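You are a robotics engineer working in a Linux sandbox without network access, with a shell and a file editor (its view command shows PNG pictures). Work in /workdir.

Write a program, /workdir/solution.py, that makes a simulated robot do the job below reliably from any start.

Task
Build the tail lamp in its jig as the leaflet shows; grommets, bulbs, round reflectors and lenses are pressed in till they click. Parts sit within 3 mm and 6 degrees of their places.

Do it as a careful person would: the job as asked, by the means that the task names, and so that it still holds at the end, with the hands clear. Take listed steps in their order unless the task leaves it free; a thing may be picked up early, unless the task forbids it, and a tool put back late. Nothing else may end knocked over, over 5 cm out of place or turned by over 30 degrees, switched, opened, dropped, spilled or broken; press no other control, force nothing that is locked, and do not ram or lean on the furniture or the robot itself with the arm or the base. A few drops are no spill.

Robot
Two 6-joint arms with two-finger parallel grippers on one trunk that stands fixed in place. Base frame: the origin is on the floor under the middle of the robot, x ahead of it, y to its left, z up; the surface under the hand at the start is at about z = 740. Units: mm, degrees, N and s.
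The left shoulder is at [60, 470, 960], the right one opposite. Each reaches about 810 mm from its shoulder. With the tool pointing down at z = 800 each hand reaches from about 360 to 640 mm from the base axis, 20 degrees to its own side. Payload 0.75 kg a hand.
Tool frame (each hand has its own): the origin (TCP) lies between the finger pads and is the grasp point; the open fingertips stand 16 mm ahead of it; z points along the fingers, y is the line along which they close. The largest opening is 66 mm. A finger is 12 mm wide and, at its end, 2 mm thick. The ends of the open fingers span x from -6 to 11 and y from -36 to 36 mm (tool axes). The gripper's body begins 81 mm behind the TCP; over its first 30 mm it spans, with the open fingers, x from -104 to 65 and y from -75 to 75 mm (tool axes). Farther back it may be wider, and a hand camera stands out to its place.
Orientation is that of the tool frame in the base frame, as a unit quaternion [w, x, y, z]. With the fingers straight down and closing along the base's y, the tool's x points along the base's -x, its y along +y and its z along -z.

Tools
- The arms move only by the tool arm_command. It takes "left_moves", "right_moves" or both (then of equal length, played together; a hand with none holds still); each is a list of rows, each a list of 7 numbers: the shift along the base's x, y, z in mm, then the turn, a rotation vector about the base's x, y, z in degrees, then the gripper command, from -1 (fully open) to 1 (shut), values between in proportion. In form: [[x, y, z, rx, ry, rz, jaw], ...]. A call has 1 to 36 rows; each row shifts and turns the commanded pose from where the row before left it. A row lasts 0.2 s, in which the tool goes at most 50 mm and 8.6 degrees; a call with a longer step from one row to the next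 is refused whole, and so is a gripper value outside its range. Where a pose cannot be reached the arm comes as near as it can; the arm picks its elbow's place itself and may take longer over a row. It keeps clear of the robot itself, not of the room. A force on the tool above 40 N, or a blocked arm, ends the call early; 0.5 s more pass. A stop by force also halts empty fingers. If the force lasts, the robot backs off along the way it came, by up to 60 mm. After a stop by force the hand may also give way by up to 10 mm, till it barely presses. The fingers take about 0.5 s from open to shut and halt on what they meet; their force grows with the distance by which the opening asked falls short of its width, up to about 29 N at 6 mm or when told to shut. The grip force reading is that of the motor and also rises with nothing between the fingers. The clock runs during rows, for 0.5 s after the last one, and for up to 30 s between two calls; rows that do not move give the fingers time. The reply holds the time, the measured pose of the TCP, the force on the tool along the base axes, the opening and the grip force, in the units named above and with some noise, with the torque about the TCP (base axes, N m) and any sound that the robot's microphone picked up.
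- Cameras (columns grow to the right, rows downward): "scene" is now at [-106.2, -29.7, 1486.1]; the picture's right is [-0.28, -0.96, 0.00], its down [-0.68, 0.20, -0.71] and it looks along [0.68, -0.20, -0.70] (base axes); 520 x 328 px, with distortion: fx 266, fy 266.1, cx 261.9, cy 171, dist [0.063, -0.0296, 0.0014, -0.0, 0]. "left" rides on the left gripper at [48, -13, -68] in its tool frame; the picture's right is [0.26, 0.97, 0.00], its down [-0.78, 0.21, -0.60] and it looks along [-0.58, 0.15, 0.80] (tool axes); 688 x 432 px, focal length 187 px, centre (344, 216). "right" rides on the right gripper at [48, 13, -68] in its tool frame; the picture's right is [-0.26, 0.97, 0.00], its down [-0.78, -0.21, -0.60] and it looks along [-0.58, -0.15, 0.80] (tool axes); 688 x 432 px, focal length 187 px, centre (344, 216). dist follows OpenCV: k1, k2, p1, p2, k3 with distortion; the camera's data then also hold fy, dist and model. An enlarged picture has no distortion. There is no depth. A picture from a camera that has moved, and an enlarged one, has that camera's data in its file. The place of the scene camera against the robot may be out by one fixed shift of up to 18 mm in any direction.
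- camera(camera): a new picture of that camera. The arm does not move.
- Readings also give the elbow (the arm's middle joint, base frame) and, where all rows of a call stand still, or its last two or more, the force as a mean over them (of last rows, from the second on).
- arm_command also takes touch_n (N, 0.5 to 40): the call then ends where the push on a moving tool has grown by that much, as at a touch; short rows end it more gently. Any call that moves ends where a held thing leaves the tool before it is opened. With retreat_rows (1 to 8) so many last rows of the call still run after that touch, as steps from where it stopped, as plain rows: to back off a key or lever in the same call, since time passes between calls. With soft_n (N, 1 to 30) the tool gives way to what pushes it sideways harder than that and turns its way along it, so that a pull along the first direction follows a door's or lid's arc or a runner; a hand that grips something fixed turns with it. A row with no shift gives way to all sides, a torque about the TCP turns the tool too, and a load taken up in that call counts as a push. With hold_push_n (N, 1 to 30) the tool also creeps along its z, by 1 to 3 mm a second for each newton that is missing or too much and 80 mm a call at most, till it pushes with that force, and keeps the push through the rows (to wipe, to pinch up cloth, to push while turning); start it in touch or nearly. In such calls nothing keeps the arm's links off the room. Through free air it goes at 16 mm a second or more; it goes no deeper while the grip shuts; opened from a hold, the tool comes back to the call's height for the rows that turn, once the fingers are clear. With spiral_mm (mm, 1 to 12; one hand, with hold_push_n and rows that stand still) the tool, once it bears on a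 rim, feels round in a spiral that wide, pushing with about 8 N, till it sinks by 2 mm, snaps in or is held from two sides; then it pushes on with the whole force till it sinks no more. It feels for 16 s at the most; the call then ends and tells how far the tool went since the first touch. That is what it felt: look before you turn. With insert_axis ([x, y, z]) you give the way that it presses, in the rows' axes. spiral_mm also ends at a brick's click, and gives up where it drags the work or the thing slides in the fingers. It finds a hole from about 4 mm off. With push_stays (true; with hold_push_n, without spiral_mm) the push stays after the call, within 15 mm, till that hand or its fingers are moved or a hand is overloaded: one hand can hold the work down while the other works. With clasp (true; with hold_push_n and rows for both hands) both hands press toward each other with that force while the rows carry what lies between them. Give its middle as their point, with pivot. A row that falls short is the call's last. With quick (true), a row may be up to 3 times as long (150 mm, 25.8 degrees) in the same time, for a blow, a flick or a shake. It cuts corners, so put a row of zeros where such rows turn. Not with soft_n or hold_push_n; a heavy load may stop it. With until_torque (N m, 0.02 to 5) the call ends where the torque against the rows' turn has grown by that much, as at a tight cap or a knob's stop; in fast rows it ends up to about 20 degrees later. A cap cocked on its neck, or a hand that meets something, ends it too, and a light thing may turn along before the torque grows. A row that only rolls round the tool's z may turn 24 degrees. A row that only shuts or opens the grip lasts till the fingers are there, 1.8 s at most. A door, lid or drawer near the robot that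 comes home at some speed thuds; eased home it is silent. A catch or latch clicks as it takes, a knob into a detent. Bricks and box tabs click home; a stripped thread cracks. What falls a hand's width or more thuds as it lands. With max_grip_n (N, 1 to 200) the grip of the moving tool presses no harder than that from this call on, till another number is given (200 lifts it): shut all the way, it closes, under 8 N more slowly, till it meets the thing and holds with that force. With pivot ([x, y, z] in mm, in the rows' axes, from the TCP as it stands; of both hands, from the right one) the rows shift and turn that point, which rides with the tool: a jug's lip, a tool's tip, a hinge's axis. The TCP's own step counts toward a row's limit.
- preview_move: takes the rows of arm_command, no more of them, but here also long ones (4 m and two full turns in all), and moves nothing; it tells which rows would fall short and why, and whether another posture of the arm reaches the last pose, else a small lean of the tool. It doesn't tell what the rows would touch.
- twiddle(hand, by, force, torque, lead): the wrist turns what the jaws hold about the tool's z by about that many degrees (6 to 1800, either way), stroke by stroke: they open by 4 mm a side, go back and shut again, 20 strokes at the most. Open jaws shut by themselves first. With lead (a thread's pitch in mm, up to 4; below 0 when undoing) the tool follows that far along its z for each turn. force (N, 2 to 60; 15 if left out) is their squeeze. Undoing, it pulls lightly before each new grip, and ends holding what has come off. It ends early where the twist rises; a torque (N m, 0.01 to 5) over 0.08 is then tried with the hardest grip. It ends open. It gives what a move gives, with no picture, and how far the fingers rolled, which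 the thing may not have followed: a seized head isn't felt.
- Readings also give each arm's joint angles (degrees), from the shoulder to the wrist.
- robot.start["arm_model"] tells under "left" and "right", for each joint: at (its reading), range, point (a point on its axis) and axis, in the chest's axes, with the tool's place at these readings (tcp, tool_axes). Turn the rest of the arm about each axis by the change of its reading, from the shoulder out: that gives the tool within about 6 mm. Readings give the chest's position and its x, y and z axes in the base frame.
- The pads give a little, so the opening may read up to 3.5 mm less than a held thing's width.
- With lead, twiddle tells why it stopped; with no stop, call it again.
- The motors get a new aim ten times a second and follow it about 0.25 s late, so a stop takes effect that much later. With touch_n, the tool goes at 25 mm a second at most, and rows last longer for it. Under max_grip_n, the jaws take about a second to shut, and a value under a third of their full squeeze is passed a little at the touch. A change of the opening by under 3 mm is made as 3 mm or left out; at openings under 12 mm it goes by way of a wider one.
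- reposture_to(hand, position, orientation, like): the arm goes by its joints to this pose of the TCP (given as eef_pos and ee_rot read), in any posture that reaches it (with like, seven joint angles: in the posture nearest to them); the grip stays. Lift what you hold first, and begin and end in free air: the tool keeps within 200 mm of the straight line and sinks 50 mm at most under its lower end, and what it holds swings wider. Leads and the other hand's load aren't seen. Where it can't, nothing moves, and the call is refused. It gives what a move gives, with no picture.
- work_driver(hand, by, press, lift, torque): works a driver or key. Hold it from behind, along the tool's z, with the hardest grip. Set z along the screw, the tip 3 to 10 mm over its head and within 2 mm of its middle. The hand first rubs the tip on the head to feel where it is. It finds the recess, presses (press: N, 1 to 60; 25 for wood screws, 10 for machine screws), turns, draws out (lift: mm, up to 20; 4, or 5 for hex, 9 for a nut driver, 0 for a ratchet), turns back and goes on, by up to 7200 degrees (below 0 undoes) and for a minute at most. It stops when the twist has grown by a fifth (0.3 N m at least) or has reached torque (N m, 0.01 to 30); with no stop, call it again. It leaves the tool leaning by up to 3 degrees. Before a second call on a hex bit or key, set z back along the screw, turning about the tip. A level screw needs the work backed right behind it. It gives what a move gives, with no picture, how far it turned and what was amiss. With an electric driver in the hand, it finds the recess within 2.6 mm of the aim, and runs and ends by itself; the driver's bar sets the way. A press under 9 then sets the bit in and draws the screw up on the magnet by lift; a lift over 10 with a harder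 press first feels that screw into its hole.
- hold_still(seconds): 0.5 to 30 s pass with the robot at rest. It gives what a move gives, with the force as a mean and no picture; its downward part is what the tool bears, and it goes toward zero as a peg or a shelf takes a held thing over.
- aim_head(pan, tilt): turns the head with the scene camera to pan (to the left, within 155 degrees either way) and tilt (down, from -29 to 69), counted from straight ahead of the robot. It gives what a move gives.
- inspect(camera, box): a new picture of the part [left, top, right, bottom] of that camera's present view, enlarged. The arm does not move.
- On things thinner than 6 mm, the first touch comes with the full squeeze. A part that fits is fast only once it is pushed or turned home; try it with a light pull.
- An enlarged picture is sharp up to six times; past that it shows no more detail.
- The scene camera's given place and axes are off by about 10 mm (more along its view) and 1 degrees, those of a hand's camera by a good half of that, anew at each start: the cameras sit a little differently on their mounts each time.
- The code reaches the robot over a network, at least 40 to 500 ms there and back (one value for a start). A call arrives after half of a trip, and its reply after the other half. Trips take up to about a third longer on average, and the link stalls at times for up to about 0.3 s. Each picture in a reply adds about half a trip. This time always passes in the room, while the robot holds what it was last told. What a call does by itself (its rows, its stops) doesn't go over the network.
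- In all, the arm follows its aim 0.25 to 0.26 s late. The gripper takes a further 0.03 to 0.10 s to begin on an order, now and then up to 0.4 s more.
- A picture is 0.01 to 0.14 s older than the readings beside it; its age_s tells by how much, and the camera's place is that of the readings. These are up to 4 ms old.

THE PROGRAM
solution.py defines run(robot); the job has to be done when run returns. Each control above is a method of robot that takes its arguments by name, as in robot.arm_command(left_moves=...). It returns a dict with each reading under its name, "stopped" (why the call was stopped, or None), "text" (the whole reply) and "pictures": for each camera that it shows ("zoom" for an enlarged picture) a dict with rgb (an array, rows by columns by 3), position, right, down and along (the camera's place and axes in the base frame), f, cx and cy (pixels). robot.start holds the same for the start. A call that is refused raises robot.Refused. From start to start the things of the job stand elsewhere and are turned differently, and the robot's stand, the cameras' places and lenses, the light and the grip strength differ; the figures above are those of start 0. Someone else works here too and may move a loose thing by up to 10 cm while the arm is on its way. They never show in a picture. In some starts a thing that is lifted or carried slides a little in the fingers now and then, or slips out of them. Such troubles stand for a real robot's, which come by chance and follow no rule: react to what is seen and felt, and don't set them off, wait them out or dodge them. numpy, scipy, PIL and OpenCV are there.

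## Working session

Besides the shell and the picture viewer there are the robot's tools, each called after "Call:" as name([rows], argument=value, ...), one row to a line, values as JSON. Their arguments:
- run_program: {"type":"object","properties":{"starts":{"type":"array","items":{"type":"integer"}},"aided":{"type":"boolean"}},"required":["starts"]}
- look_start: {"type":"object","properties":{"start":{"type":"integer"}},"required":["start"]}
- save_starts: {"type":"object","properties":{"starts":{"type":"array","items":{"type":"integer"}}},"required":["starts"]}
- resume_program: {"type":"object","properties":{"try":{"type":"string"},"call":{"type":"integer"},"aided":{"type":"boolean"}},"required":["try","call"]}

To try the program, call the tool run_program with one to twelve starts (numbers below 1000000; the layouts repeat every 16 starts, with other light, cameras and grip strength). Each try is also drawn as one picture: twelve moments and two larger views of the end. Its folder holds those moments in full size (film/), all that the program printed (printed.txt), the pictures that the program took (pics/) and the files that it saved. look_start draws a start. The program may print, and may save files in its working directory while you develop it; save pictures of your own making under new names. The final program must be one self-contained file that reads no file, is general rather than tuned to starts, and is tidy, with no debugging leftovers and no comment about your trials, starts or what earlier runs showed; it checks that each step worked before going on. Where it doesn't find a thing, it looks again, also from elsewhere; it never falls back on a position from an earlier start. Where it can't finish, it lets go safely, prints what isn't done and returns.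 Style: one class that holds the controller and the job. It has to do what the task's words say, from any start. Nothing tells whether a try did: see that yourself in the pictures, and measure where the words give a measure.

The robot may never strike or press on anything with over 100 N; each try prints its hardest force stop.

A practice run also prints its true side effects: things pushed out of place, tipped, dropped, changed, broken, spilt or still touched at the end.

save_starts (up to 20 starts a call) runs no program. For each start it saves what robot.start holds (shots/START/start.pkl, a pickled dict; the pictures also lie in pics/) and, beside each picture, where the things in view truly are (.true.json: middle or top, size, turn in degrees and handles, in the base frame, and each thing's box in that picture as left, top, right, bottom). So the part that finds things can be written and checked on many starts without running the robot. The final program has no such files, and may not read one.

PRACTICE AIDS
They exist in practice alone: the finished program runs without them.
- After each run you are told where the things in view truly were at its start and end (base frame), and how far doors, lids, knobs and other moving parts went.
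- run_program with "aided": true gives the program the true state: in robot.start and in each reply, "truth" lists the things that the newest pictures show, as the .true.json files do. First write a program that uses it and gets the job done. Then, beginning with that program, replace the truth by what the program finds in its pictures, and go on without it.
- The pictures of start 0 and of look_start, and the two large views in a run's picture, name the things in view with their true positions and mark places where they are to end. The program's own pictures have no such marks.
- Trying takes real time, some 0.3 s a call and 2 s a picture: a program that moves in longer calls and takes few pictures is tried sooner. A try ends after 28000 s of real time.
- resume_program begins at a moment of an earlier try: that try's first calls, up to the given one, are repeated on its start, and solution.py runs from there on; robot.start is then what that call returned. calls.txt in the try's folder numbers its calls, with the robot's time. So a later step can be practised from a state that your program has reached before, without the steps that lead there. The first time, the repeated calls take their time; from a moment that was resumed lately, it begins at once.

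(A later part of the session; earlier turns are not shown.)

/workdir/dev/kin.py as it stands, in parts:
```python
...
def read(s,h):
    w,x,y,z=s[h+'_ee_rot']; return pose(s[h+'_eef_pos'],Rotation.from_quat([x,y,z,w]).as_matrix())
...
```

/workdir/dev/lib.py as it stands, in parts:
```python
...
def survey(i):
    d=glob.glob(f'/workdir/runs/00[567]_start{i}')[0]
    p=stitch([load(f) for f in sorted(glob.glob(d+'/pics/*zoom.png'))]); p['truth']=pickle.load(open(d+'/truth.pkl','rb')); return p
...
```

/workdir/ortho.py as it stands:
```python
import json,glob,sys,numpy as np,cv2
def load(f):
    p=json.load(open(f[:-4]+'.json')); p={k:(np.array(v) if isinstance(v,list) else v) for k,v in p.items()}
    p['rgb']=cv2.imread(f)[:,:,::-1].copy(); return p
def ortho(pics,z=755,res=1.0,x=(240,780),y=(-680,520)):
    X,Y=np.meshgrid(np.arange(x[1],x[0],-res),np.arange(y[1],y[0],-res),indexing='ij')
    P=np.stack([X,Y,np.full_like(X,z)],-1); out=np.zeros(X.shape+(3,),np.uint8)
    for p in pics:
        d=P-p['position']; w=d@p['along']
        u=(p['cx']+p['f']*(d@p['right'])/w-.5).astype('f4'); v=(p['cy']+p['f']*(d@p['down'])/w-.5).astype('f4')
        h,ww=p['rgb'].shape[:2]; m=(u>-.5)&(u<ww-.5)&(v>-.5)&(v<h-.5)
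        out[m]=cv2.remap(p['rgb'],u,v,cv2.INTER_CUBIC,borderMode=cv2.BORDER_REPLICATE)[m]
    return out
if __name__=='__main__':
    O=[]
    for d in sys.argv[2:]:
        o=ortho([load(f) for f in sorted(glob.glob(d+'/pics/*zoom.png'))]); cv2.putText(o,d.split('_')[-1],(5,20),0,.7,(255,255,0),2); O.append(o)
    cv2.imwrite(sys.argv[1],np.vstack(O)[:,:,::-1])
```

```bash
cd /workdir && cat dev/kin.py dev/vis.py dev/lib.py
```

```text
import numpy as np, cv2, pickle, time
from scipy.spatial.transform import Rotation
def rot(v): return Rotation.from_rotvec(np.asarray(v,float),degrees=True).as_matrix()
def rotvec(R): return Rotation.from_matrix(R).as_rotvec(degrees=True)
def Rx(a): return rot([a,0,0])
def Ry(a): return rot([0,a,0])
def Rz(a): return rot([0,0,a])
def pose(p=(0,0,0),R=None):
    T=np.eye(4); T[:3,3]=p
    if R is not None: T[:3,:3]=R
    return T
inv=np.linalg.inv
SH={'left':np.array([60,470,960.]),'right':np.array([60,-470,960.])}
def joints(s,h):
    q=np.array(s[h+'_joint angles'])[[0,1,3,4,5,6]]
    return q*([-1,1,1,-1,1,-1] if h=='left' else 1)
def fk(h,q):
    R=Rz(q[0])@Ry(q[1]); p=SH[h]+R@[60,0,300]; R=R@Ry(q[2]); p=p+R@[0,0,300]
    R=R@Rz(q[3])@Ry(q[4])@Rz(q[5]); return pose(p+R@[0,0,199.8],R)
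def read(s,h):
    w,x,y,z=s[h+'_ee_rot']; return pose(s[h+'_eef_pos'],Rotation.from_quat([x,y,z,w]).as_matrix())
def ik(h,T):
    w=T[:3,3]-199.8*T[:3,2]-SH[h]; a=np.hypot(60,300); b=300; d=np.linalg.norm(w)
    if d>a+b-1: return None
    q1=np.degrees(np.arctan2(w[1],w[0])); off=np.degrees(np.arctan2(60,300))
    el=np.degrees(np.arccos((d*d-a*a-b*b)/(2*a*b)))
    q2=np.degrees(np.arctan2(np.hypot(w[0],w[1]),w[2])-np.arccos((d*d+a*a-b*b)/(2*a*d)))-off
    q3=el+off; M=(Rz(q1)@Ry(q2+q3)).T@T[:3,:3]
    return np.array([q1,q2,q3,*np.degrees([np.arctan2(M[1,2],M[0,2]),np.arccos(M[2,2]),np.arctan2(M[2,1],-M[2,0])])])
def tool(p,yaw=0,tilt=0,roll=0): return pose(p,Rz(yaw)@Ry(180-tilt)@Rz(roll))
class X:
    def __init__(s,robot):
        s.r=robot; s.s=robot.start; s.cmd={h:read(s.s,h) for h in SH}; s.jaw={h:-1. if s.s[h+'_opening']>60 else 1. for h in SH}; s.log=[]
    def go(s,h,T,jaw=None,v=30,w=7,wait=0,**k):
        if jaw is not None: s.jaw[h]=jaw
        C=s.cmd[h]; d=T[:3,3]-C[:3,3]; r=rotvec(T[:3,:3]@C[:3,:3].T)
        n=int(max(1,np.ceil(np.linalg.norm(d)/v),np.ceil(np.linalg.norm(r)/w)))
        rows=[[*(d/n),*(r/n),s.jaw[h]]]*n+[[0,0,0,0,0,0,s.jaw[h]]]*wait
        s.cmd[h]=T.copy()
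        for i in range(0,len(rows),36):
            s.s=s.r.arm_command(**{h+'_moves':[[float(x) for x in r] for r in rows[i:i+36]]},**k)
            if s.s['stopped']:
                print('STOP',s.s['stopped']); s.cmd[h]=read(s.s,h); break
        return s.s
    def rep(s,h,tag=''):
        T=read(s.s,h); print(tag,h,'pos',T[:3,3],'err',(T[:3,3]-s.cmd[h][:3,3]).round(1),rotvec(T[:3,:3]@s.cmd[h][:3,:3].T).round(1),'F',s.s[h+'_ft_force'],'open',s.s[h+'_opening'],s.s[h+'_gripper_force'])
    def pic(s,cam,box=None,tag=''):
        a=s.r.inspect(camera=cam,box=[int(b) for b in box]) if box is not None else s.r.camera(camera=cam)
        p=a['pictures']['zoom' if box is not None else cam]
        s.log.append(dict(p,cam=cam,tag=tag,truth=a.get('truth'),state={k:v for k,v in s.s.items() if k not in('pictures','truth','text')},cmd={h:c.copy() for h,c in s.cmd.items()}))
        return p
    def save(s): pickle.dump(s.log,open('log.pkl','wb'))
MOUNT={'left':pose([48,-13,-68],rot([-31.16,-23.92,72.4])),'right':pose([48,13,-68],rot([-25.7,-33.45,100.85]))}
def boxfor(T,P,r,f=187.1,c=(344,216),mz=6):
    d=(inv(T)@np.r_[P,1])[:3]; u=c[0]+f*d[0]/d[2]; v=c[1]+f*d[1]/d[2]
    hh=min(c[1],max(c[1]/mz,f*r/d[2])); hw=hh*c[0]/c[1]; u=np.clip(u,hw,2*c[0]-hw); v=np.clip(v,hh,2*c[1]-hh)
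    return [u-hw,v-hh,u+hw,v+hh]
def closeups(x,h,P,r,tag,views,up=55):
    P=np.array(P,float); az=np.degrees(np.arctan2(*(P-SH[h])[1::-1]))
    x.go(h,tool(P+[0,0,130],az,15))
    for dy,tl in views:
        T=tool(P+[0,0,up],az+dy,tl); T[:3,3]+=Rz(az+dy)@[-up*np.tan(np.radians(tl+18)),0,0]
        if ik(h,T) is None: continue
        x.go(h,T,wait=2); x.pic(h,boxfor(read(x.s,h)@MOUNT[h],P+[0,0,8],r),tag); x.log[-1]['P']=P
    x.go(h,tool(P+[0,0,130],az,15))
def unit(v):
    return v / np.maximum(np.linalg.norm(v, axis=-1, keepdims=True), 1e-9)
def apply(T, points):
    return np.asarray(points, float) @ T[:3, :3].T + T[:3, 3]
def loft(rings):
    V = np.asarray(rings, float)
    W = np.roll(V, -1, 1)
    quads = np.stack([V[:-1], W[:-1], W[1:], V[1:]], 2).reshape(-1, 4, 3)
    normals = unit(np.cross(quads[:, 2] - quads[:, 0], quads[:, 3] - quads[:, 1]))
    face = np.arange(len(quads)).reshape(len(V) - 1, -1)
    first = 0 if np.allclose(V[0], V[-1]) else 1
    ends = np.concatenate([np.stack([V, W], 2)[first:-1].reshape(-1, 2, 3), np.stack([V[:-1], V[1:]], 2).reshape(-1, 2, 3)])
    sides = np.concatenate([np.stack([face, np.roll(face, 1, 0)], 2)[first:].reshape(-1, 2), np.stack([face, np.roll(face, 1, 1)], 2).reshape(-1, 2)])
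    sharp = (normals[sides[:, 0]] * normals[sides[:, 1]]).sum(1) < 0.8
    centre = (V.min((0, 1)) + V.max((0, 1))) / 2
    return dict(quads=quads, normals=normals, ends=ends, sides=sides, sharp=sharp, centre=centre, radius=np.linalg.norm(V - centre, axis=2).max())
def lathe(profile, x=0, y=0, n=24):
    a = np.arange(n) * 2 * np.pi / n
    return loft([np.c_[x + r * np.cos(a), y + r * np.sin(a), np.full(n, z)] for r, z in profile])
def tube(inner, outer, z0, z1, x=0, y=0):
    return lathe([(inner, z0), (outer, z0), (outer, z1), (inner, z1), (inner, z0)], x, y)
def frame(profile, x=0, y=0):
    return loft([[(x + a, y + b, z), (x - a, y + b, z), (x - a, y - b, z), (x + a, y - b, z)] for a, b, z in profile])
def block(a, b, z0, z1, x=0, y=0):
    return frame([(0, 0, z0), (a, b, z0), (a, b, z1), (0, 0, z1)], x, y)
def plate(outline, z0, z1):
    o = np.asarray(outline, float); m = o * 0 + o.mean(0)
    return loft([np.c_[r, np.full(len(o), z)] for r, z in ((m, z0), (o, z0), (o, z1), (m, z1))])
def campose(p):
    U,_,Vt=np.linalg.svd(np.c_[p['right'],p['down'],p['along']]); return pose(p['position'],U@Vt)
def project(pic, P):
    return pic['f'] * P[..., :2] / np.maximum(P[..., 2:], 1) + [pic['cx'] - 0.5, pic['cy'] - 0.5]
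def hidden(P, bodies, slack=0.8):
    out = np.zeros(len(P), bool)
    dist = np.linalg.norm(P, axis=1)
    for model, T in bodies:
        eye = inv(T)[:3, 3]
        rays = unit(P) @ T[:3, :3]
        for s in model:
            c = s['centre'] - eye
            near = np.flatnonzero(~out & (c @ c - (rays @ c) ** 2 < s['radius'] ** 2))
            if not len(near):
                continue
            Q = s['quads'] - eye
            height = (Q[:, 0] * s['normals']).sum(1)
            front = height < 0
            Q, r = Q[front], rays[near]
            inside = (r @ np.cross(Q, np.roll(Q, -1, 1)).reshape(-1, 3).T <= 1e-6).reshape(len(r), -1, 4).all(2)
            i, j = np.nonzero(inside)
            depth = height[front][j] / np.minimum((r[i] * s['normals'][front][j]).sum(1), -1e-9)
            out[near[i[depth < dist[near[i]] - slack]]] = True
    return out
def contour(pic, model, T, others=(), step=6, ids=False):
    eye = inv(T)[:3, 3]
    keep = []
    for s in model:
        facing = (((eye - s['quads'][:, 0]) * s['normals']).sum(1) > 0)[s['sides']]
        keep.append((facing[:, 0] != facing[:, 1]) | (facing[:, 0] & s['sharp']))
    keep = np.flatnonzero(np.concatenate(keep))
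    ends = np.concatenate([s['ends'] for s in model])[keep]
    E = apply(T, ends)
    length = np.linalg.norm(unit(E[:, 0]) - unit(E[:, 1]), axis=1) * pic['f'] + 1e-6
    total = np.cumsum(length)
    at = np.arange(step / 2, total[-1], step)
    i = np.searchsorted(total, at)
    t = 1 - (total[i] - at) / length[i]
    d = np.linalg.norm(E[i], axis=2)
    t = t * d[:, 0] / (t * d[:, 0] + (1 - t) * d[:, 1])
    D = ends[i, 1] - ends[i, 0]
    P = ends[i, 0] + t[:, None] * D
    C = apply(T, P)
    uv = project(pic, C)
    h, w = pic['rgb'].shape[:2]
    ok = np.flatnonzero((C[:, 2] > 15) & (uv > 3).all(1) & (uv < [w - 4, h - 4]).all(1))
    ok = ok[~hidden(C[ok], [(model, T), *others])]
    if ids: return P[ok], unit(D[ok]), keep[i[ok]], t[ok]
    return P[ok], unit(D[ok])
def gradients(pic):
    if 'grad' not in pic:
        img = cv2.GaussianBlur(np.log(pic['rgb'].astype('f4') + 25), (0, 0), 0.9)
        pic['grad'] = [cv2.Sobel(img, -1, 1, 0) / 8, cv2.Sobel(img, -1, 0, 1) / 8]
    return pic['grad']
def normals(pic, T, P, D):
    uv = project(pic, apply(T, P))
    t = unit(project(pic, apply(T, P + 0.1 * D)) - uv)
    return uv, np.c_[-t[:, 1], t[:, 0]]
def strength(pic, uv, n, reach):
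    s = np.arange(-reach, reach + 0.1, 0.5)
    at = (uv[:, None] + s[:, None] * n[:, None]).astype('f4')
    t = np.c_[n[:, 1], -n[:, 0]].astype('f4')[:, None]
    gx, gy = (sum(cv2.remap(g, at + k * t, None, cv2.INTER_CUBIC) for k in (-2, 0, 2)) / 3 for g in gradients(pic))
    a, b = n[:, 0, None, None], n[:, 1, None, None]
    across = np.linalg.norm(gx * a + gy * b, axis=2)
    along = np.linalg.norm(gx * b - gy * a, axis=2)
    return s, across, along
def match(pic, uv, n, reach):
    s, e, along = strength(pic, uv, n, reach + 1)
    mid = e[:, 1:-1]
    clean = np.maximum(mid - 1.5 * along[:, 1:-1], 0)
    good = clean ** 2 / (clean ** 2 + 0.025 ** 2) * (mid >= e[:, :-2]) * (mid > e[:, 2:])
    k = (good * clean ** 0.3 * np.exp(-(s[1:-1] / reach) ** 2 * 1.5)).argmax(1)
    i = np.arange(len(k))
    l, c, r = e[i, k], e[i, k + 1], e[i, k + 2]
    return s[k + 1] + np.clip(0.25 * (r - l) / np.maximum(2 * c - l - r, 1e-6), -.25, .25), good[i, k]
def jacobian(pic, T, P, n):
    C = apply(T, P)
    g = pic['f'] / C[:, 2:] * np.c_[n, -(n * C[:, :2]).sum(1) / C[:, 2]] @ T[:3, :3]
    return np.c_[g, np.radians(np.cross(P, g))]
def nudge(T, d): return T @ pose(d[:3], rot(d[3:]))
def gap(A, B):
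    D = inv(A) @ B; return np.r_[D[:3, 3], rotvec(D[:3, :3])]
def fit(pic, model, T, others=(), reaches=(20, 14, 10, 7, 5, 3, 2, 2), sd=(20,) * 3 + (6,) * 3):
    T0 = T; info = np.diag(1 / np.square(np.array(sd, float)))
    for reach in reaches:
        P, D = contour(pic, model, T, others)
        if len(P) < 6: return T, 0
        uv, n = normals(pic, T, P, D)
        off, good = match(pic, uv, n, reach)
        J = jacobian(pic, T, P, n); d = np.zeros(6); back = gap(T, T0)
        for scale in reach * np.array([1, .6, .4, .3, .25]):
            w = good / (1 + ((off - J @ d) / scale) ** 2) ** 2 / scale ** 2 / 4
            d = np.linalg.solve(J.T * w @ J + info, J.T @ (w * off) + info @ back)
        T = nudge(T, d)
    return T, float(np.mean(good * (np.abs(off - J @ d) < 1)))
def draw(pic, bodies, sc=1, img=None, step=3):
    img = cv2.resize(pic['rgb'], None, fx=sc, fy=sc, interpolation=cv2.INTER_CUBIC) if img is None else img
    cols=[(0,255,0),(0,255,255),(255,0,255),(255,255,0)]
    for k,(m, T) in enumerate(bodies):
        P, D = contour(pic, m, T, bodies[:k]+bodies[k+1:], step=step/sc)
        for u, v in (project(pic, apply(T, P)) + .5) * sc: img[int(v), int(u)] = cols[k%4]
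    return img
def sheet(I, cols, name='v/a.png', sc=1):
    I=[cv2.resize(i,None,fx=sc,fy=sc,interpolation=cv2.INTER_AREA) for i in I]
    h=max(i.shape[0] for i in I); w=max(i.shape[1] for i in I); M=np.zeros((-(-len(I)//cols)*h,cols*w,3),'u1')
    for k,i in enumerate(I): M[k//cols*h:k//cols*h+i.shape[0],k%cols*w:k%cols*w+i.shape[1]]=i
    cv2.imwrite(name,M[:,:,::-1])
def stitch(tiles):
    f = tiles[0]['f']
    h, w = tiles[0]['rgb'].shape[:2]
    cx, cy = (max(t[k] for t in tiles) for k in ('cx', 'cy'))
    size = int(cx - min(t['cx'] for t in tiles) + w), int(cy - min(t['cy'] for t in tiles) + h)
    total, weight = np.zeros((size[1], size[0], 3), 'f4'), np.zeros((size[1], size[0], 1), 'f4')
    feather = np.outer(*[np.minimum(np.minimum(np.arange(n), np.arange(n)[::-1]), 8) + .01 for n in (h, w)]).astype('f4')
    for t in tiles:
        k = f / t['f']
        M = np.array([[k, 0, cx - .5 - k * (t['cx'] - .5)], [0, k, cy - .5 - k * (t['cy'] - .5)]])
        img = cv2.warpAffine(t['rgb'].astype('f4'), M, size, flags=cv2.INTER_CUBIC, borderMode=cv2.BORDER_REPLICATE)
        a = cv2.warpAffine(feather, M, size)[..., None]
        both = ((a > 1) & (weight > 1))[..., 0]
        if both.any():
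            img *= np.median(total[both] / weight[both] / np.maximum(img[both], 1), axis=0)
        total += a * img
        weight += a
    return dict(tiles[0], cx=cx, cy=cy, rgb=np.clip(total / np.maximum(weight, 1e-6), 0, 255).astype('u1'))
def edge_distances(pic):
    if 'dist' not in pic:
        gx, gy = gradients(pic)
        xx, yy, xy = (gx * gx).sum(2), (gy * gy).sum(2), (gx * gy).sum(2)
        angle = 0.5 * np.arctan2(2 * xy, xx - yy)
        size = np.sqrt(xx + yy) * 10000
        edges = cv2.Canny((size * np.cos(angle)).astype('i2'), (size * np.sin(angle)).astype('i2'), 300, 600, L2gradient=True) > 0
        pic['dist'] = np.array([cv2.distanceTransform((~(edges & (np.abs(np.cos(angle - k * np.pi / 12)) > 0.96))).astype('u1'), cv2.DIST_L2, 3) for k in range(12)]).clip(0, 999)
    return pic['dist']
def search(pic, model, T, others, spread, count=6000):
    P, D = contour(pic, model, T, others, 3)
    if len(P) < 8:
        return [T]
    pick = np.linspace(0, len(P) - 1, min(len(P), 110)).astype(int)
    P = P[pick]
    uv, n = normals(pic, T, P, D[pick])
    dist = edge_distances(pic)
    _, h, w = dist.shape
    layer = np.round(np.arctan2(n[:, 1], n[:, 0]) * 12 / np.pi).astype(int) % 12 * h * w
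    Ju, Jv = ((jacobian(pic, T, P, n * 0 + axis) @ spread).astype('f4') for axis in ([1, 0], [0, 1]))
    metric = (Ju.T @ Ju + Jv.T @ Jv) / len(P)
    rng = np.random.default_rng(0)
    Z = rng.standard_normal((count, 6))
    first = max(np.sqrt(np.trace(metric)) / 5, 2.5)
    for blur, keep in zip(np.geomspace(first, 1.5, 5), (40, 20, 12, 8, 3)):
        u, v = uv[:, 0] + .5 + Z @ Ju.T, uv[:, 1] + .5 + Z @ Jv.T
        d = dist.ravel()[layer + v.clip(0, h - 1).astype(int) * w + u.clip(0, w - 1).astype(int)]
        score = (1 / (1 + (d / blur) ** 2)).mean(1) - 0.004 * (Z ** 2).sum(1)
        Z = Z[np.argsort(-score)[:1000]]
        best = []
        while len(Z) and len(best) < keep:
            best.append(Z[0])
            Z = Z[((Z - Z[0]) @ metric * (Z - Z[0])).sum(1) > (1.5 * blur) ** 2]
        jitter = np.linalg.cholesky(inv(metric / (0.6 * blur) ** 2 + 4 * np.eye(6)))
        Z = np.vstack([best, np.repeat(best, 2400 // len(best), 0) + rng.standard_normal((2400 // len(best) * len(best), 6)) @ jitter.T])
    return [nudge(T, spread @ z) for z in best]
def locate(pic, model, T, others=(), sd=(10,10,10,3,3,3)):
    return max((fit(pic, model, S, others, (5,4,3,2,1.5), sd) for S in search(pic, model, T, others, np.diag(sd))), key=lambda r: r[1])
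import sys,glob,json
exec(open('/workdir/dev/kin.py').read()); exec(open('/workdir/dev/vis.py').read())
sys.path.insert(0,'/workdir')
from ortho import load,ortho
np.set_printoptions(precision=2,suppress=True,linewidth=170)
def bundle(make,par,views,fixed=(),reaches=(6,4,3,2,2,1.5),sd=3,others=None):
    """views: list of [pic,T]; refine par (dict) and each T"""
    keys=[k for k in par if k not in fixed]; p0=dict(par)
    ends=lambda m: np.concatenate([s['ends'] for s in m])
    for reach in reaches:
        m=make(**par); E=ends(m); dE=np.array([(ends(make(**{**par,k:par[k]+.01}))-E)/.01 for k in keys])
        K=len(keys); N=K+6*len(views); rows=[];offs=[];goods=[]
        for vi,v in enumerate(views):
            pic,T=v[:2]
            P,D,e,t=contour(pic,m,T,v[2] if len(v)>2 else (),step=4,ids=True)
            if len(P)<3: continue
            uv,n=normals(pic,T,P,D); off,good=match(pic,uv,n,reach); J=jacobian(pic,T,P,n)
            A=np.zeros((len(P),N)); A[:,K+6*vi:K+6*vi+6]=J
            dP=dE[:,e,0]*(1-t[:,None])+dE[:,e,1]*t[:,None]; A[:,:K]=(dP*J[:,:3]).sum(2).T
            rows.append(A);offs.append(off);goods.append(good)
        A=np.vstack(rows);off=np.concatenate(offs);good=np.concatenate(goods); d=np.zeros(N)
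        info=np.r_[np.full(K,1/sd**2),np.full(N-K,1/100)]; back=np.r_[[p0[k]-par[k] for k in keys],np.zeros(N-K)]
        for sc in reach*np.array([1,.6,.4,.3]):
            w=good/(1+((off-A@d)/sc)**2)**2/sc**2/4
            H=A.T*w@A+np.diag(info); d=np.linalg.solve(H,A.T@(w*off)+info*back)
        for i,k in enumerate(keys): par[k]+=d[i]
        for vi,v in enumerate(views): v[1]=nudge(v[1],d[K+6*vi:K+6*vi+6])
    S=np.sqrt(np.diag(inv(H))); r=off-A@d
    print(' '.join('%s=%.2f(%.2f)'%(k,par[k],S[i]) for i,k in enumerate(keys)),'| inl %.2f med %.2f'%(np.mean(good*(abs(r)<1)),np.median(abs(r[good>.5]))))
    return par
def survey(i):
    d=glob.glob(f'/workdir/runs/00[567]_start{i}')[0]
    p=stitch([load(f) for f in sorted(glob.glob(d+'/pics/*zoom.png'))]); p['truth']=pickle.load(open(d+'/truth.pkl','rb')); return p
def truthpose(t): return pose([*t['centre'][:2],t['foot_top_z'][0]],Rz(t['yaw']))
def gbundle(scene,par,nviews,prior,reaches=(6,4,3,2,2,1.5),show=None,dep=None,mean=None):
    """scene(par,i)->(pic,model,T,others); all free keys are in prior {key:sd}; dep(i)->keys that view i depends on"""
    keys=list(prior); p0={**par,**(mean or {})}; ends=lambda m: np.concatenate([s['ends'] for s in m])
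    for reach in reaches:
        rows=[];offs=[];goods=[]
        for i in range(nviews):
            pic,m,T,oth=scene(par,i); P,D,e,t=contour(pic,m,T,oth,step=4,ids=True)
            if len(P)<3: continue
            uv,n=normals(pic,T,P,D); off,good=match(pic,uv,n,reach); A=np.zeros((len(P),len(keys)))
            for j,k in enumerate(keys):
                if dep and not dep(i,k): continue
                _,m2,T2,_=scene({**par,k:par[k]+.01},i); E=ends(m2)[e]; P2=E[:,0]+t[:,None]*(E[:,1]-E[:,0])
                A[:,j]=((project(pic,apply(T2,P2))-uv)*n).sum(1)/.01
            rows.append(A);offs.append(off);goods.append(good)
        A=np.vstack(rows);off=np.concatenate(offs);good=np.concatenate(goods); d=np.zeros(len(keys))
        info=np.array([1/prior[k]**2 for k in keys]); back=np.array([p0[k]-par[k] for k in keys])
        for sc in reach*np.array([1,.6,.4,.3]):
            w=good/(1+((off-A@d)/sc)**2)**2/sc**2/4
            H=A.T*w@A+np.diag(info); d=np.linalg.solve(H,A.T@(w*off)+info*back)
        for j,k in enumerate(keys): par[k]+=d[j]
    S=np.sqrt(np.diag(inv(H))); r=off-A@d
    print(' '.join('%s=%.2f(%.2f)'%(k,par[k],S[i]) for i,k in enumerate(keys) if not show or k in show),'| inl %.2f med %.2f'%(np.mean(good*(abs(r)<1)),np.median(abs(r[good>.5]))))
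import inspect
def defaults(f): return {k:float(v.default) for k,v in inspect.signature(f).parameters.items() if v.default is not v.empty}
def jac(h,q):
    T=fk(h,q); J=[]
    for i in range(6):
        U=fk(h,q+np.eye(6)[i]*.01); J.append(np.r_[(U-T)[:3,3]/1000/np.radians(.01),rotvec(U[:3,:3]@T[:3,:3].T)/.01])
    return np.array(J).T
def plot(series,size=(420,300),title=''):
    w,hh=size; im=np.full((hh,w,3),255,'u1'); A=np.vstack(series); lo,hi=A.min(0),A.max(0); cols=[(255,0,0),(0,0,255),(0,160,0),(0,0,0),(200,0,200)]
    f=lambda p:(int(20+(p[0]-lo[0])/(hi[0]-lo[0])*(w-40)),int(hh-20-(p[1]-lo[1])/(hi[1]-lo[1])*(hh-40)))
    cv2.line(im,f((lo[0],0)),f((hi[0],0)),(200,200,200)); cv2.line(im,f((0,lo[1])),f((0,hi[1])),(200,200,200))
    for s,c in zip(series,cols):
        for p in s: cv2.circle(im,f(p),2,c,-1)
    cv2.putText(im,'%s x %.2f..%.2f y %.2f..%.2f'%(title,lo[0],hi[0],lo[1],hi[1]),(3,12),0,.42,(0,0,0)); return im
```

View /workdir/start0/pics/000_scene.png

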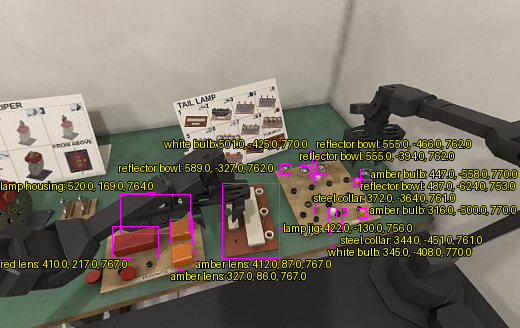

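```bash
cd /workdir && for f in c1 c3 c4 c5 c6 c7 c8 e4; do echo "## $f"; cat dev/$f.py; done; cat ortho.py; ls pics v
```

```text
## c1
from lib import *
def jig(a=135,y0=-81,y1=81,t=8,la=117,lb=24,ly=20,h=18,sa=49,sb=14,sy=-44,sh=18,rx=92,ry=64,ri=9,ro=14,rh=18,p1x=46,p1y=56,p2x=128,p2y=20,p3x=93,p3y=-45,pr=4,ph=24,pt=1.5,H=32):
    m=[block(a,(y1-y0)/2,0,t,0,(y0+y1)/2),block(la,lb,t,h,0,ly),block(sa,sb,t,sh,0,sy)]
    m+=[tube(ri,ro,t,rh,x,ry) for x in(-rx,0,rx)]
    m+=[lathe([(0,t),(pr,t),(pr,ph),(pt,H),(0,H)],s*x,y,16) for s in(-1,1) for x,y in((p1x,p1y),(p2x,p2y),(p3x,p3y))]
    return m
if __name__=='__main__':
    L=pickle.load(open('runs/008_start0/log.pkl','rb'))
    W=pose([422,-130,740],Rz(174)); m=jig(); I=[]
    for p in L[:16]:
        T0=inv(campose(p))@W; t=time.time()
        T,sc=fit(p,m,T0,reaches=(40,30,30,20,14,10,7,5,3)); print(round(sc,2),gap(T0,T),round(time.time()-t,2)); I.append(draw(p,[(m,T)],step=2))
    sheet([I[i] for i in(0,1,4,6)],2)
## c3
from lib import *
import inspect
def fingers(w,x0=-1.4,x1=8.3,yi=0,yo=1.6,X0=-18.5,X1=16.4,XO0=-18.5,XO1=16.5,Yi=4.4,Yo=22,zt=16,k=1,z0=16):
    m=[]
    for s in(1,-1):
        A=np.array([(x1,yo,zt),(x0,yo,z0),(x0,yi,z0),(x1,yi,zt)],float); B=np.array([(X1,Yo,-30),(X0,Yo,-30),(X0,Yi,-30),(X1,Yi,-30)],float)
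        R=(np.array([B,A,A*0+A.mean(0)])+[0,k*w/2,0])*[1,s,1]
        m.append(loft(R[:,::s]))
    return m
if __name__=='__main__':
    L=pickle.load(open('runs/008_start0/log.pkl','rb')); I=[]
    for p in L[16:]:
        if p['tag']=='fingz' and p['state']['right_opening'] in(66,33) or p is L[16]:
            m=fingers(p['state']['right_opening']); I.append(draw(dict(p,rgb=(255*(p['rgb']/255)**.5).astype('u1')),[(m,inv(MOUNT['right']))]))
    p=pickle.load(open('shots/3/start.pkl','rb'))['pictures']['right']; I.append(draw(p,[(fingers(66),inv(MOUNT['right']))]))
    sheet(I,2,sc=.9)
## c4
from c3 import *
shape=defaults(fingers); 
L=pickle.load(open('runs/008_start0/log.pkl','rb'))
V=[(p,'right',p['state']['right_opening'],'r0') for p in L[16:24]]
for i in range(16):
    s=pickle.load(open(f'shots/{i}/start.pkl','rb'))
    for h in SH: V.append((s['pictures'][h],h,66,h[0]+str(i)))
par=dict(shape); prior={k:3 for k in shape}; prior.pop('k'); prior.pop('XO1'); prior.pop('zt'); prior.pop('XO0')
def init(p,h,w):
    return locate(p,fingers(w,**shape),inv(MOUNT[h]),sd=(4,4,4,.4,.4,.4))
V2=[]
for p,h,w,n in V:
    if n+'_0' not in par:
        T,sc=init(p,h,w); g=gap(MOUNT[h],inv(T))
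        for j in range(6): par[f'{n}_{j}']=g[j]; prior[f'{n}_{j}']=3.5 if j<3 else .4
def scene(par,i):
    p,h,w,n=V[i]; return p,fingers(w,**{k:par[k] for k in shape}),inv(nudge(MOUNT[h],np.array([par[f'{n}_{j}'] for j in range(6)]))),()
dep=lambda i,k: k in shape or k.startswith(V[i][3]+'_')
gbundle(scene,par,len(V),prior,reaches=(8,6,4,3,2,1.5),show=shape,dep=dep,mean={k:0 for k in par if '_' in k})
for h in SH:
    G=np.array([gap(np.eye(4),nudge(MOUNT[h],np.array([par[f'{h[0]}{i}_{j}'] for j in range(6)]))@inv(MOUNT[h])) for i in range(16)]); print(h,np.median(G,0),G.std(0))
print([round(par[f'r0_{j}'],2) for j in range(6)])
sheet([draw(dict(scene(par,i)[0],rgb=(255*(V[i][0]['rgb']/255)**.7).astype('u1')),[scene(par,i)[1:3]],step=1.5) for i in (1,5)],2)

pickle.dump(par,open('dev/mounts.pkl','wb'))
## c5
from c1 import *
from c3 import fingers
from scipy.optimize import least_squares
mp=pickle.load(open('dev/mounts.pkl','rb')); shape={k:mp[k] for k in defaults(fingers)}
mount=lambda h,i: nudge(MOUNT[h],np.array([mp[f'{h[0]}{i}_{j}'] for j in range(6)]))
if __name__=='__main__':
    par=dict(a=138.,y0=-96,y1=66,t=8,la=118,lb=26,ly=0,h=20,sa=50,sb=16,sy=-64,sh=20,rx=92,ry=44,ri=9,ro=14,rh=20,p1x=46,p1y=34.5,p2x=128.5,p2y=0,p3x=94,p3y=-63.7,pr=4,ph=25,pt=1.5,H=32)
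    L=pickle.load(open('runs/008_start0/log.pkl','rb'))[:16]; M=mount('right',0); F=[(fingers(66,**shape),inv(M))]
    W=pose([422,-130,740],Rz(174))@pose([0,15,0]); m=jig(**par); V=[]
    for p in L:
        T,sc=locate(p,m,inv(campose(p))@W,F,(10,10,10,3,3,3)); T,sc=locate(p,m,T,F,(3,3,3,1,1,1)); V.append([p,T,F]); print('%.2f'%sc,end=' ')
    bundle(jig,par,V,fixed=('rx','ly','h'),reaches=(4,3,2,2,1.5,1.5,1.5))
    pickle.dump([(v[0]['state'],v[0]['cmd'],v[1]) for v in V],open('dev/jigviews.pkl','wb'))
## c6
from c5 import *
V=pickle.load(open('dev/jigviews.pkl','rb')); M=mount('right',0); W=pose([422,-130,740],Rz(174))@pose([0,15,0])
def levers(q):
    a=np.radians(q); T=fk('right',np.r_[0,q[1:]]); ax=(Ry(q[1]+q[2])@Rz(q[3])); z=T[:3,2]
    tw=np.cross(z,[0,0,-1]); e=np.sin(a[1]+a[2])+.25*tw[1]; s=1.5*np.sin(a[1]+.197)+e
    return np.array([0,s,e,tw@ax[:,2],tw@ax[:,1],0])
for name,mask in (('offs',[1]*6+[0]*12),('offs+sag',[1]*12+[0]*6),('offs+sag+back',[1]*18)):
    def res(x):
        r=[]; y=x[:18]*mask
        for s,c,T in V:
            q=ik('right',read(s,'right')); b=np.tanh((ik('right',c['right'])-q)/.1)
            P=pose(x[27:30])@fk('right',q+y[:6]+y[6:12]*levers(q)+y[12:18]*b)
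            r.append(gap(P,nudge(W,np.r_[x[18:20],0,0,0,x[20]])@inv(T)@inv(pose(x[21:24],rot(x[24:27]))@M))*[1,1,1,3,3,3])
        return np.r_[np.ravel(r),x[:18]*.03,x[18:21]*.5,x[21:24]*.3,x[24:27]*.5,x[27:]*.02]
    o=least_squares(res,np.zeros(30)); r=o.fun[:96].reshape(-1,6)/[1,1,1,3,3,3]
    print(name,r.std(0)); print(o.x.reshape(-1,6))
## c7
from c5 import *
def collar(rs=4,c=.8,zf=14.5,rf=9,zg=16,rh=6.5,H=24,rb=3): return [lathe([(rb,0),(rs-c,0),(rs,c),(rs,zf),(rf,zf),(rf,zg),(rh,zg),(rh,H),(rb,H),(rb,0)],n=32)]
def grommet(r0=6.5,z0=2,rn=8,zf=9,rh=11,zc=15,rt=9.5,H=16.5,rb=4.2): return [lathe([(rb,0),(r0,0),(rn,z0),(rn,zf),(rh,zf),(rh,zc),(rt,H),(rb,H),(rb,0)],n=32)]
def bowl(ri=10.5,rn=12.5,zn=7,r1=17.5,r2=20,r3=20.8,R=21,Ri=19.5,H=26,zi=8): return [lathe([(ri,0),(rn,0),(rn,zn),(r1,11),(r2,16),(r3,20),(R,H),(Ri,H),(r3-1.5,20),(r2-1.5,16.5),(r1-1.3,12),(ri,zi),(ri,0)],n=32)]
def bulb(a=8,b=2.5,zw=13,rb=9.5,zb=15,R=10,zd=32,H=42,c=.8): return [frame([(0,0,0),(a-c,b-c,0),(a,b,c),(a,b,zw)]),lathe([(0,zw),(rb,zw),(R,zb)]+[(R*np.cos(t),zd+(H-zd)*np.sin(t)) for t in np.linspace(0,np.pi/2,7)],n=32)]
def refl(rp=2.5,r0=1.5,c=1.5,zp=8,R=20,H=18): return [lathe([(0,0),(r0,0),(rp,c),(rp,zp),(R,zp),(R,H),(0,H)],n=48)]
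if __name__=='__main__':
  Ls={i:pickle.load(open(f'runs/009_start{i}/log.pkl','rb')) for i in (0,3,10)}
  I=[]
  for make,fixed,items in ((collar,['H'],[(0,'collar',0,12),(0,'collarL',107,12)]),(grommet,['rh'],[(0,'grommet',0,8)]),(bowl,['R'],[(0,'bowl',0,13),(10,'bowlL',66,13)]),(bulb,['H'],[(0,'bulb',0,21),(3,'bulbL',90,21)]),(refl,['H'],[(3,'reflU',180,9)])):
    par=defaults(make); m=make(); V=[]
    for st,tag,tilt,hc in items:
        for p in Ls[st]:
            if p['tag']!=tag: continue
            h=p['cam']; M=mount(h,st); F=[(fingers(66,**shape),inv(M))]; R=read(p['state'],h)
            if st==0: R=pose([2,1.3,-2])@fk(h,ik(h,R)+[-0.85,-0.12,0.28,1.32,0.95,3.97])
            C=R@M; s=3 if st==0 and tag!='grommet' else 9; res=[]
            yaws={'bulb':[80],'collar':[0],'grommet':[0],'bowl':[0],'reflU':[0]}.get(tag,range(0,360,20))
            for y in yaws:
                W=pose(p['P'],Rz(y)@Rx(tilt))@pose([0,0,-hc]); T0=inv(C)@W
                if len(contour(p,m,T0,F)[0])<.6*len(contour(p,m,T0)[0])+5: continue
                T,sc=locate(p,m,T0,F,(s,s,s,*([6]*3 if tilt else [.5]*3))); res.append((sc,y,T))
            if not res: continue
            sc,y,T=max(res,key=lambda r:r[0]); print(tag,'%.2f'%sc,y,end='; ')
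            if sc>.35: V.append([p,T,F,C,tag])
    print(); bundle(make,par,V,fixed=fixed,sd=1); m=make(**par)
    for v in V: W=v[3]@v[1]; print('  ',v[4],W[:3,3].round(1),W[:3,2],end='')
    print()
    for v in (V[0],V[len(V)//2],V[-1]):
        u=project(v[0],apply(v[1],[0,0,12])).astype(int); im=draw(dict(v[0],rgb=(255*(v[0]['rgb']/255)**.7).astype('u1')),[(m,v[1])],step=2.5); im=cv2.copyMakeBorder(im,150,150,150,150,0); I.append(im[u[1]:u[1]+300,u[0]:u[0]+300])
  sheet(I,5)
## c8
from c7 import *
def rounded(profile,x=0,y=0,n=4):
    t=np.concatenate([np.linspace(0,np.pi/2,n)+k*np.pi/2 for k in range(4)]); sx=np.repeat([1,-1,-1,1],n); sy=np.repeat([1,1,-1,-1],n)
    return loft([np.c_[x+sx*(a-r)+r*np.cos(t),y+sy*(b-r)+r*np.sin(t),np.full(4*n,z)] for a,b,r,z in profile])
def housing(A=124,yb=30,ym=-30,xf=70,yf=-86,t=4,ex=92,ey=44,ei=8,eo=14,et=4,bx=30,by=-57,br=11,bi=3.2,bh=10,sx=27,sx2=92,sr=11,sh=18,pr=14,ph=10,sa=8.3,sb=2.8,a1=58,a2=29,b=28,zs=22,d=2.5,zl=27,d2=3.5,d3=5,H=30):
    m=[plate([(A,yb),(-A,yb),(-A,ym),(-xf,yf),(xf,yf),(A,ym)],0,t)]+[tube(ei,eo,0,et,x,ey) for x in(-ex,0,ex)]+[tube(bi,br,t,bh,x,by) for x in(-bx,bx)]
    for x in(-sx2,-sx,sx,sx2): m+=[lathe([(0,t),(pr,t),(pr,ph),(sr,ph),(sr,sh),(0,sh)],x),block(sa,sb,sh,sh+.01,x)]
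    for x,a in((-sx2,a2),(0,a1),(sx2,a2)): m.append(frame([(a-i,b-i,z) for i,z in((d3,t),(0,t),(0,zs),(d,zs),(d,zl),(d2,H),(d3,H),(d3,t))],x))
    return m
def lens(a=29,b=28,H=36,r=4,d=0,c=1,c2=1):
    return [rounded([(0,0,0,0),(a,b,c,0)]+[(a-d-r+r*np.cos(t),b-d-r+r*np.cos(t),c2,H-r+r*np.sin(t)) for t in np.linspace(0,np.pi/2,5)]+[(0,0,0,H)])]
def bulb2(a=8,b=2.5,zw=13,rb=9.5,zb=15,R=10,zd=32,H=42,ca=.6,cb=.6,c=1.5): return [frame([(0,0,0),(a-ca,b-cb,0),(a,b,c),(a,b,zw)]),lathe([(0,zw),(rb,zw),(rb,zb),(R,zb+.01)]+[(R*np.cos(t),zd+(H-zd)*np.sin(t)) for t in np.linspace(0,np.pi/2,7)],n=32)]
if __name__=='__main__':
  Ls={i:pickle.load(open(f'runs/009_start{i}/log.pkl','rb')) for i in (0,3)}; I=[]
  for make,fixed,st,tag,W in ((housing,['ex','H'],0,'housing',pose([520,169,749],Rz(-89))@pose([0,14,0])),(lens,['a'],0,'amber',pose([412,87,749],Rz(-89))),(bulb2,['H'],3,'bulbL',pose([354,-151,756],Rz(135)@Rx(90))@pose([0,0,-21]))):
    par=defaults(make); m=make(); V=[]
    for p in Ls[st]:
        if p['tag']!=tag: continue
        h=p['cam']; M=mount(h,st); F=[(fingers(66,**shape),inv(M))]; C=read(p['state'],h)@M
        T,sc=locate(p,m,inv(C)@W,F,(8,8,8,3,3,3)); T,sc=locate(p,m,T,F,(3,3,3,2,2,2)); print('%.2f'%sc,end=' ')
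        if sc>.15: V.append([p,T,F])
    bundle(make,par,V,fixed=fixed,sd=2); m=make(**par)
    for v in V: v[1],sc=locate(v[0],m,v[1],v[2],(2,2,2,1,1,1))
    bundle(make,par,V,fixed=fixed,sd=1,reaches=(4,3,2,1.5)); m=make(**par)
    for v in ([V[0],V[3]] if tag=='housing' else V[3:4]):
        im=draw(dict(v[0],rgb=(255*(v[0]['rgb']/255)**.6).astype('u1')),[(m,v[1])],step=4,sc=1 if tag!='bulbL' else 2)
        if tag=='bulbL': u=(2*project(v[0],apply(v[1],[0,0,21]))).astype(int); im=im[max(u[1]-216,0):u[1]+216,u[0]-300:u[0]+300]
        I.append(im)
  sheet(I,2)
## e4
def run(robot):
    x=X(robot); h='right'; np.set_printoptions(precision=2,suppress=True,linewidth=170)
    off=np.array([-0.85,-0.12,0.28,1.32,0.3,3.98])
    C=lambda T: fk(h,ik(h,pose([-2,-1.3,2])@T)-off)
    x.go('left',tool([300,450,1020])); D=[]
    def rec(tag): D.append((tag,x.cmd[h].copy(),{k:v for k,v in x.s.items() if k not in('truth','pictures','text')})); x.rep(h,tag)
    def servo(T,**k):
        x.go(h,T,**k)
        for i in range(2): x.go(h,fk(h,ik(h,x.cmd[h])+.8*(ik(h,T)-ik(h,read(x.s,h)))))
    W=pose([422,-130,740],Rz(174))@pose([0,15,0])
    P=W[:3,3]+[0,0,20+16]
    x.go(h,C(tool(P+[0,0,40],40,20)),jaw=1); T=C(tool(P+[0,0,2],40,20)); servo(T); rec('above')
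    for d in ([0,0,-10],[0,0,-20],[0,0,-30],[0,0,-40],[6,0,-40],[-6,0,-40],[0,6,-40],[0,-6,-40],[0,0,-20],[0,0,10]):
        x.go(h,pose(d)@T,v=5,wait=3); rec('press')
    x.go(h,C(tool(P+[0,0,40],-6,0)),jaw=-1); x.pic(h)
    servo(C(tool(P+[0,0,8],-6,0))); T=C(tool(P+[0,0,-8],-6,0)); servo(T,v=5); rec('grasp'); x.pic(h)
    T=x.cmd[h]; x.go(h,T,jaw=1,wait=3); rec('closed')
    for d in ([-10,0,0],[-20,0,0],[-30,0,0],[-15,0,0],[-15,0,15],[-15,0,30],[-15,0,50]):
        x.go(h,pose(d)@T,v=5,wait=3); rec('drag'); print(x.s.get('truth',[0])[:1])
    x.pic(h)
    x.go(h,pose([-15,0,0])@T,v=5,wait=3); x.go(h,pose([-40,0,0])@T@pose(R=Rz(-40)),v=5,w=3,wait=3); rec('turn'); x.go(h,x.cmd[h],jaw=-1,wait=3);  x.go(h,pose([-15,0,100])@T)
    pickle.dump(D,open('D.pkl','wb'))
import json,glob,sys,numpy as np,cv2
def load(f):
    p=json.load(open(f[:-4]+'.json')); p={k:(np.array(v) if isinstance(v,list) else v) for k,v in p.items()}
    p['rgb']=cv2.imread(f)[:,:,::-1].copy(); return p
def ortho(pics,z=755,res=1.0,x=(240,780),y=(-680,520)):
    X,Y=np.meshgrid(np.arange(x[1],x[0],-res),np.arange(y[1],y[0],-res),indexing='ij')
    P=np.stack([X,Y,np.full_like(X,z)],-1); out=np.zeros(X.shape+(3,),np.uint8)
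    for p in pics:
        d=P-p['position']; w=d@p['along']
        u=(p['cx']+p['f']*(d@p['right'])/w-.5).astype('f4'); v=(p['cy']+p['f']*(d@p['down'])/w-.5).astype('f4')
        h,ww=p['rgb'].shape[:2]; m=(u>-.5)&(u<ww-.5)&(v>-.5)&(v<h-.5)
        out[m]=cv2.remap(p['rgb'],u,v,cv2.INTER_CUBIC,borderMode=cv2.BORDER_REPLICATE)[m]
    return out
if __name__=='__main__':
    O=[]
    for d in sys.argv[2:]:
        o=ortho([load(f) for f in sorted(glob.glob(d+'/pics/*zoom.png'))]); cv2.putText(o,d.split('_')[-1],(5,20),0,.7,(255,255,0),2); O.append(o)
    cv2.imwrite(sys.argv[1],np.vstack(O)[:,:,::-1])
pics:

v:
a.png
b.png
c4.txt
scenes0.png
scenes1.png
```

```bash
cd /workdir && cat > dev/t1.py <<'E'
exec(open('dev/lib.py').read())
for i in (0,3):
    p=survey(i); print(p['rgb'].shape,p['f'],p['cx'],p['cy'],p['position'])
    cv2.imwrite(f'v/s{i}.png',p['rgb'][:,:,::-1])
print(p['truth'][0])
E
python3 dev/t1.py
```

```text
(603, 1866, 3) 1346.5 783.8 282.1 [-111.4    0.  1473.5]
(603, 1866, 3) 1289.8 783.1 282.1 [-111.5   -0.  1473.4]
{'name': 'lamp jig', 'centre': [480.0, -30.0, 756.0], 'size': [276.0, 162.0, 32.0], 'yaw': -90.0, 'tilt': 0, 'foot_top_z': [740.0, 772.0]}
```

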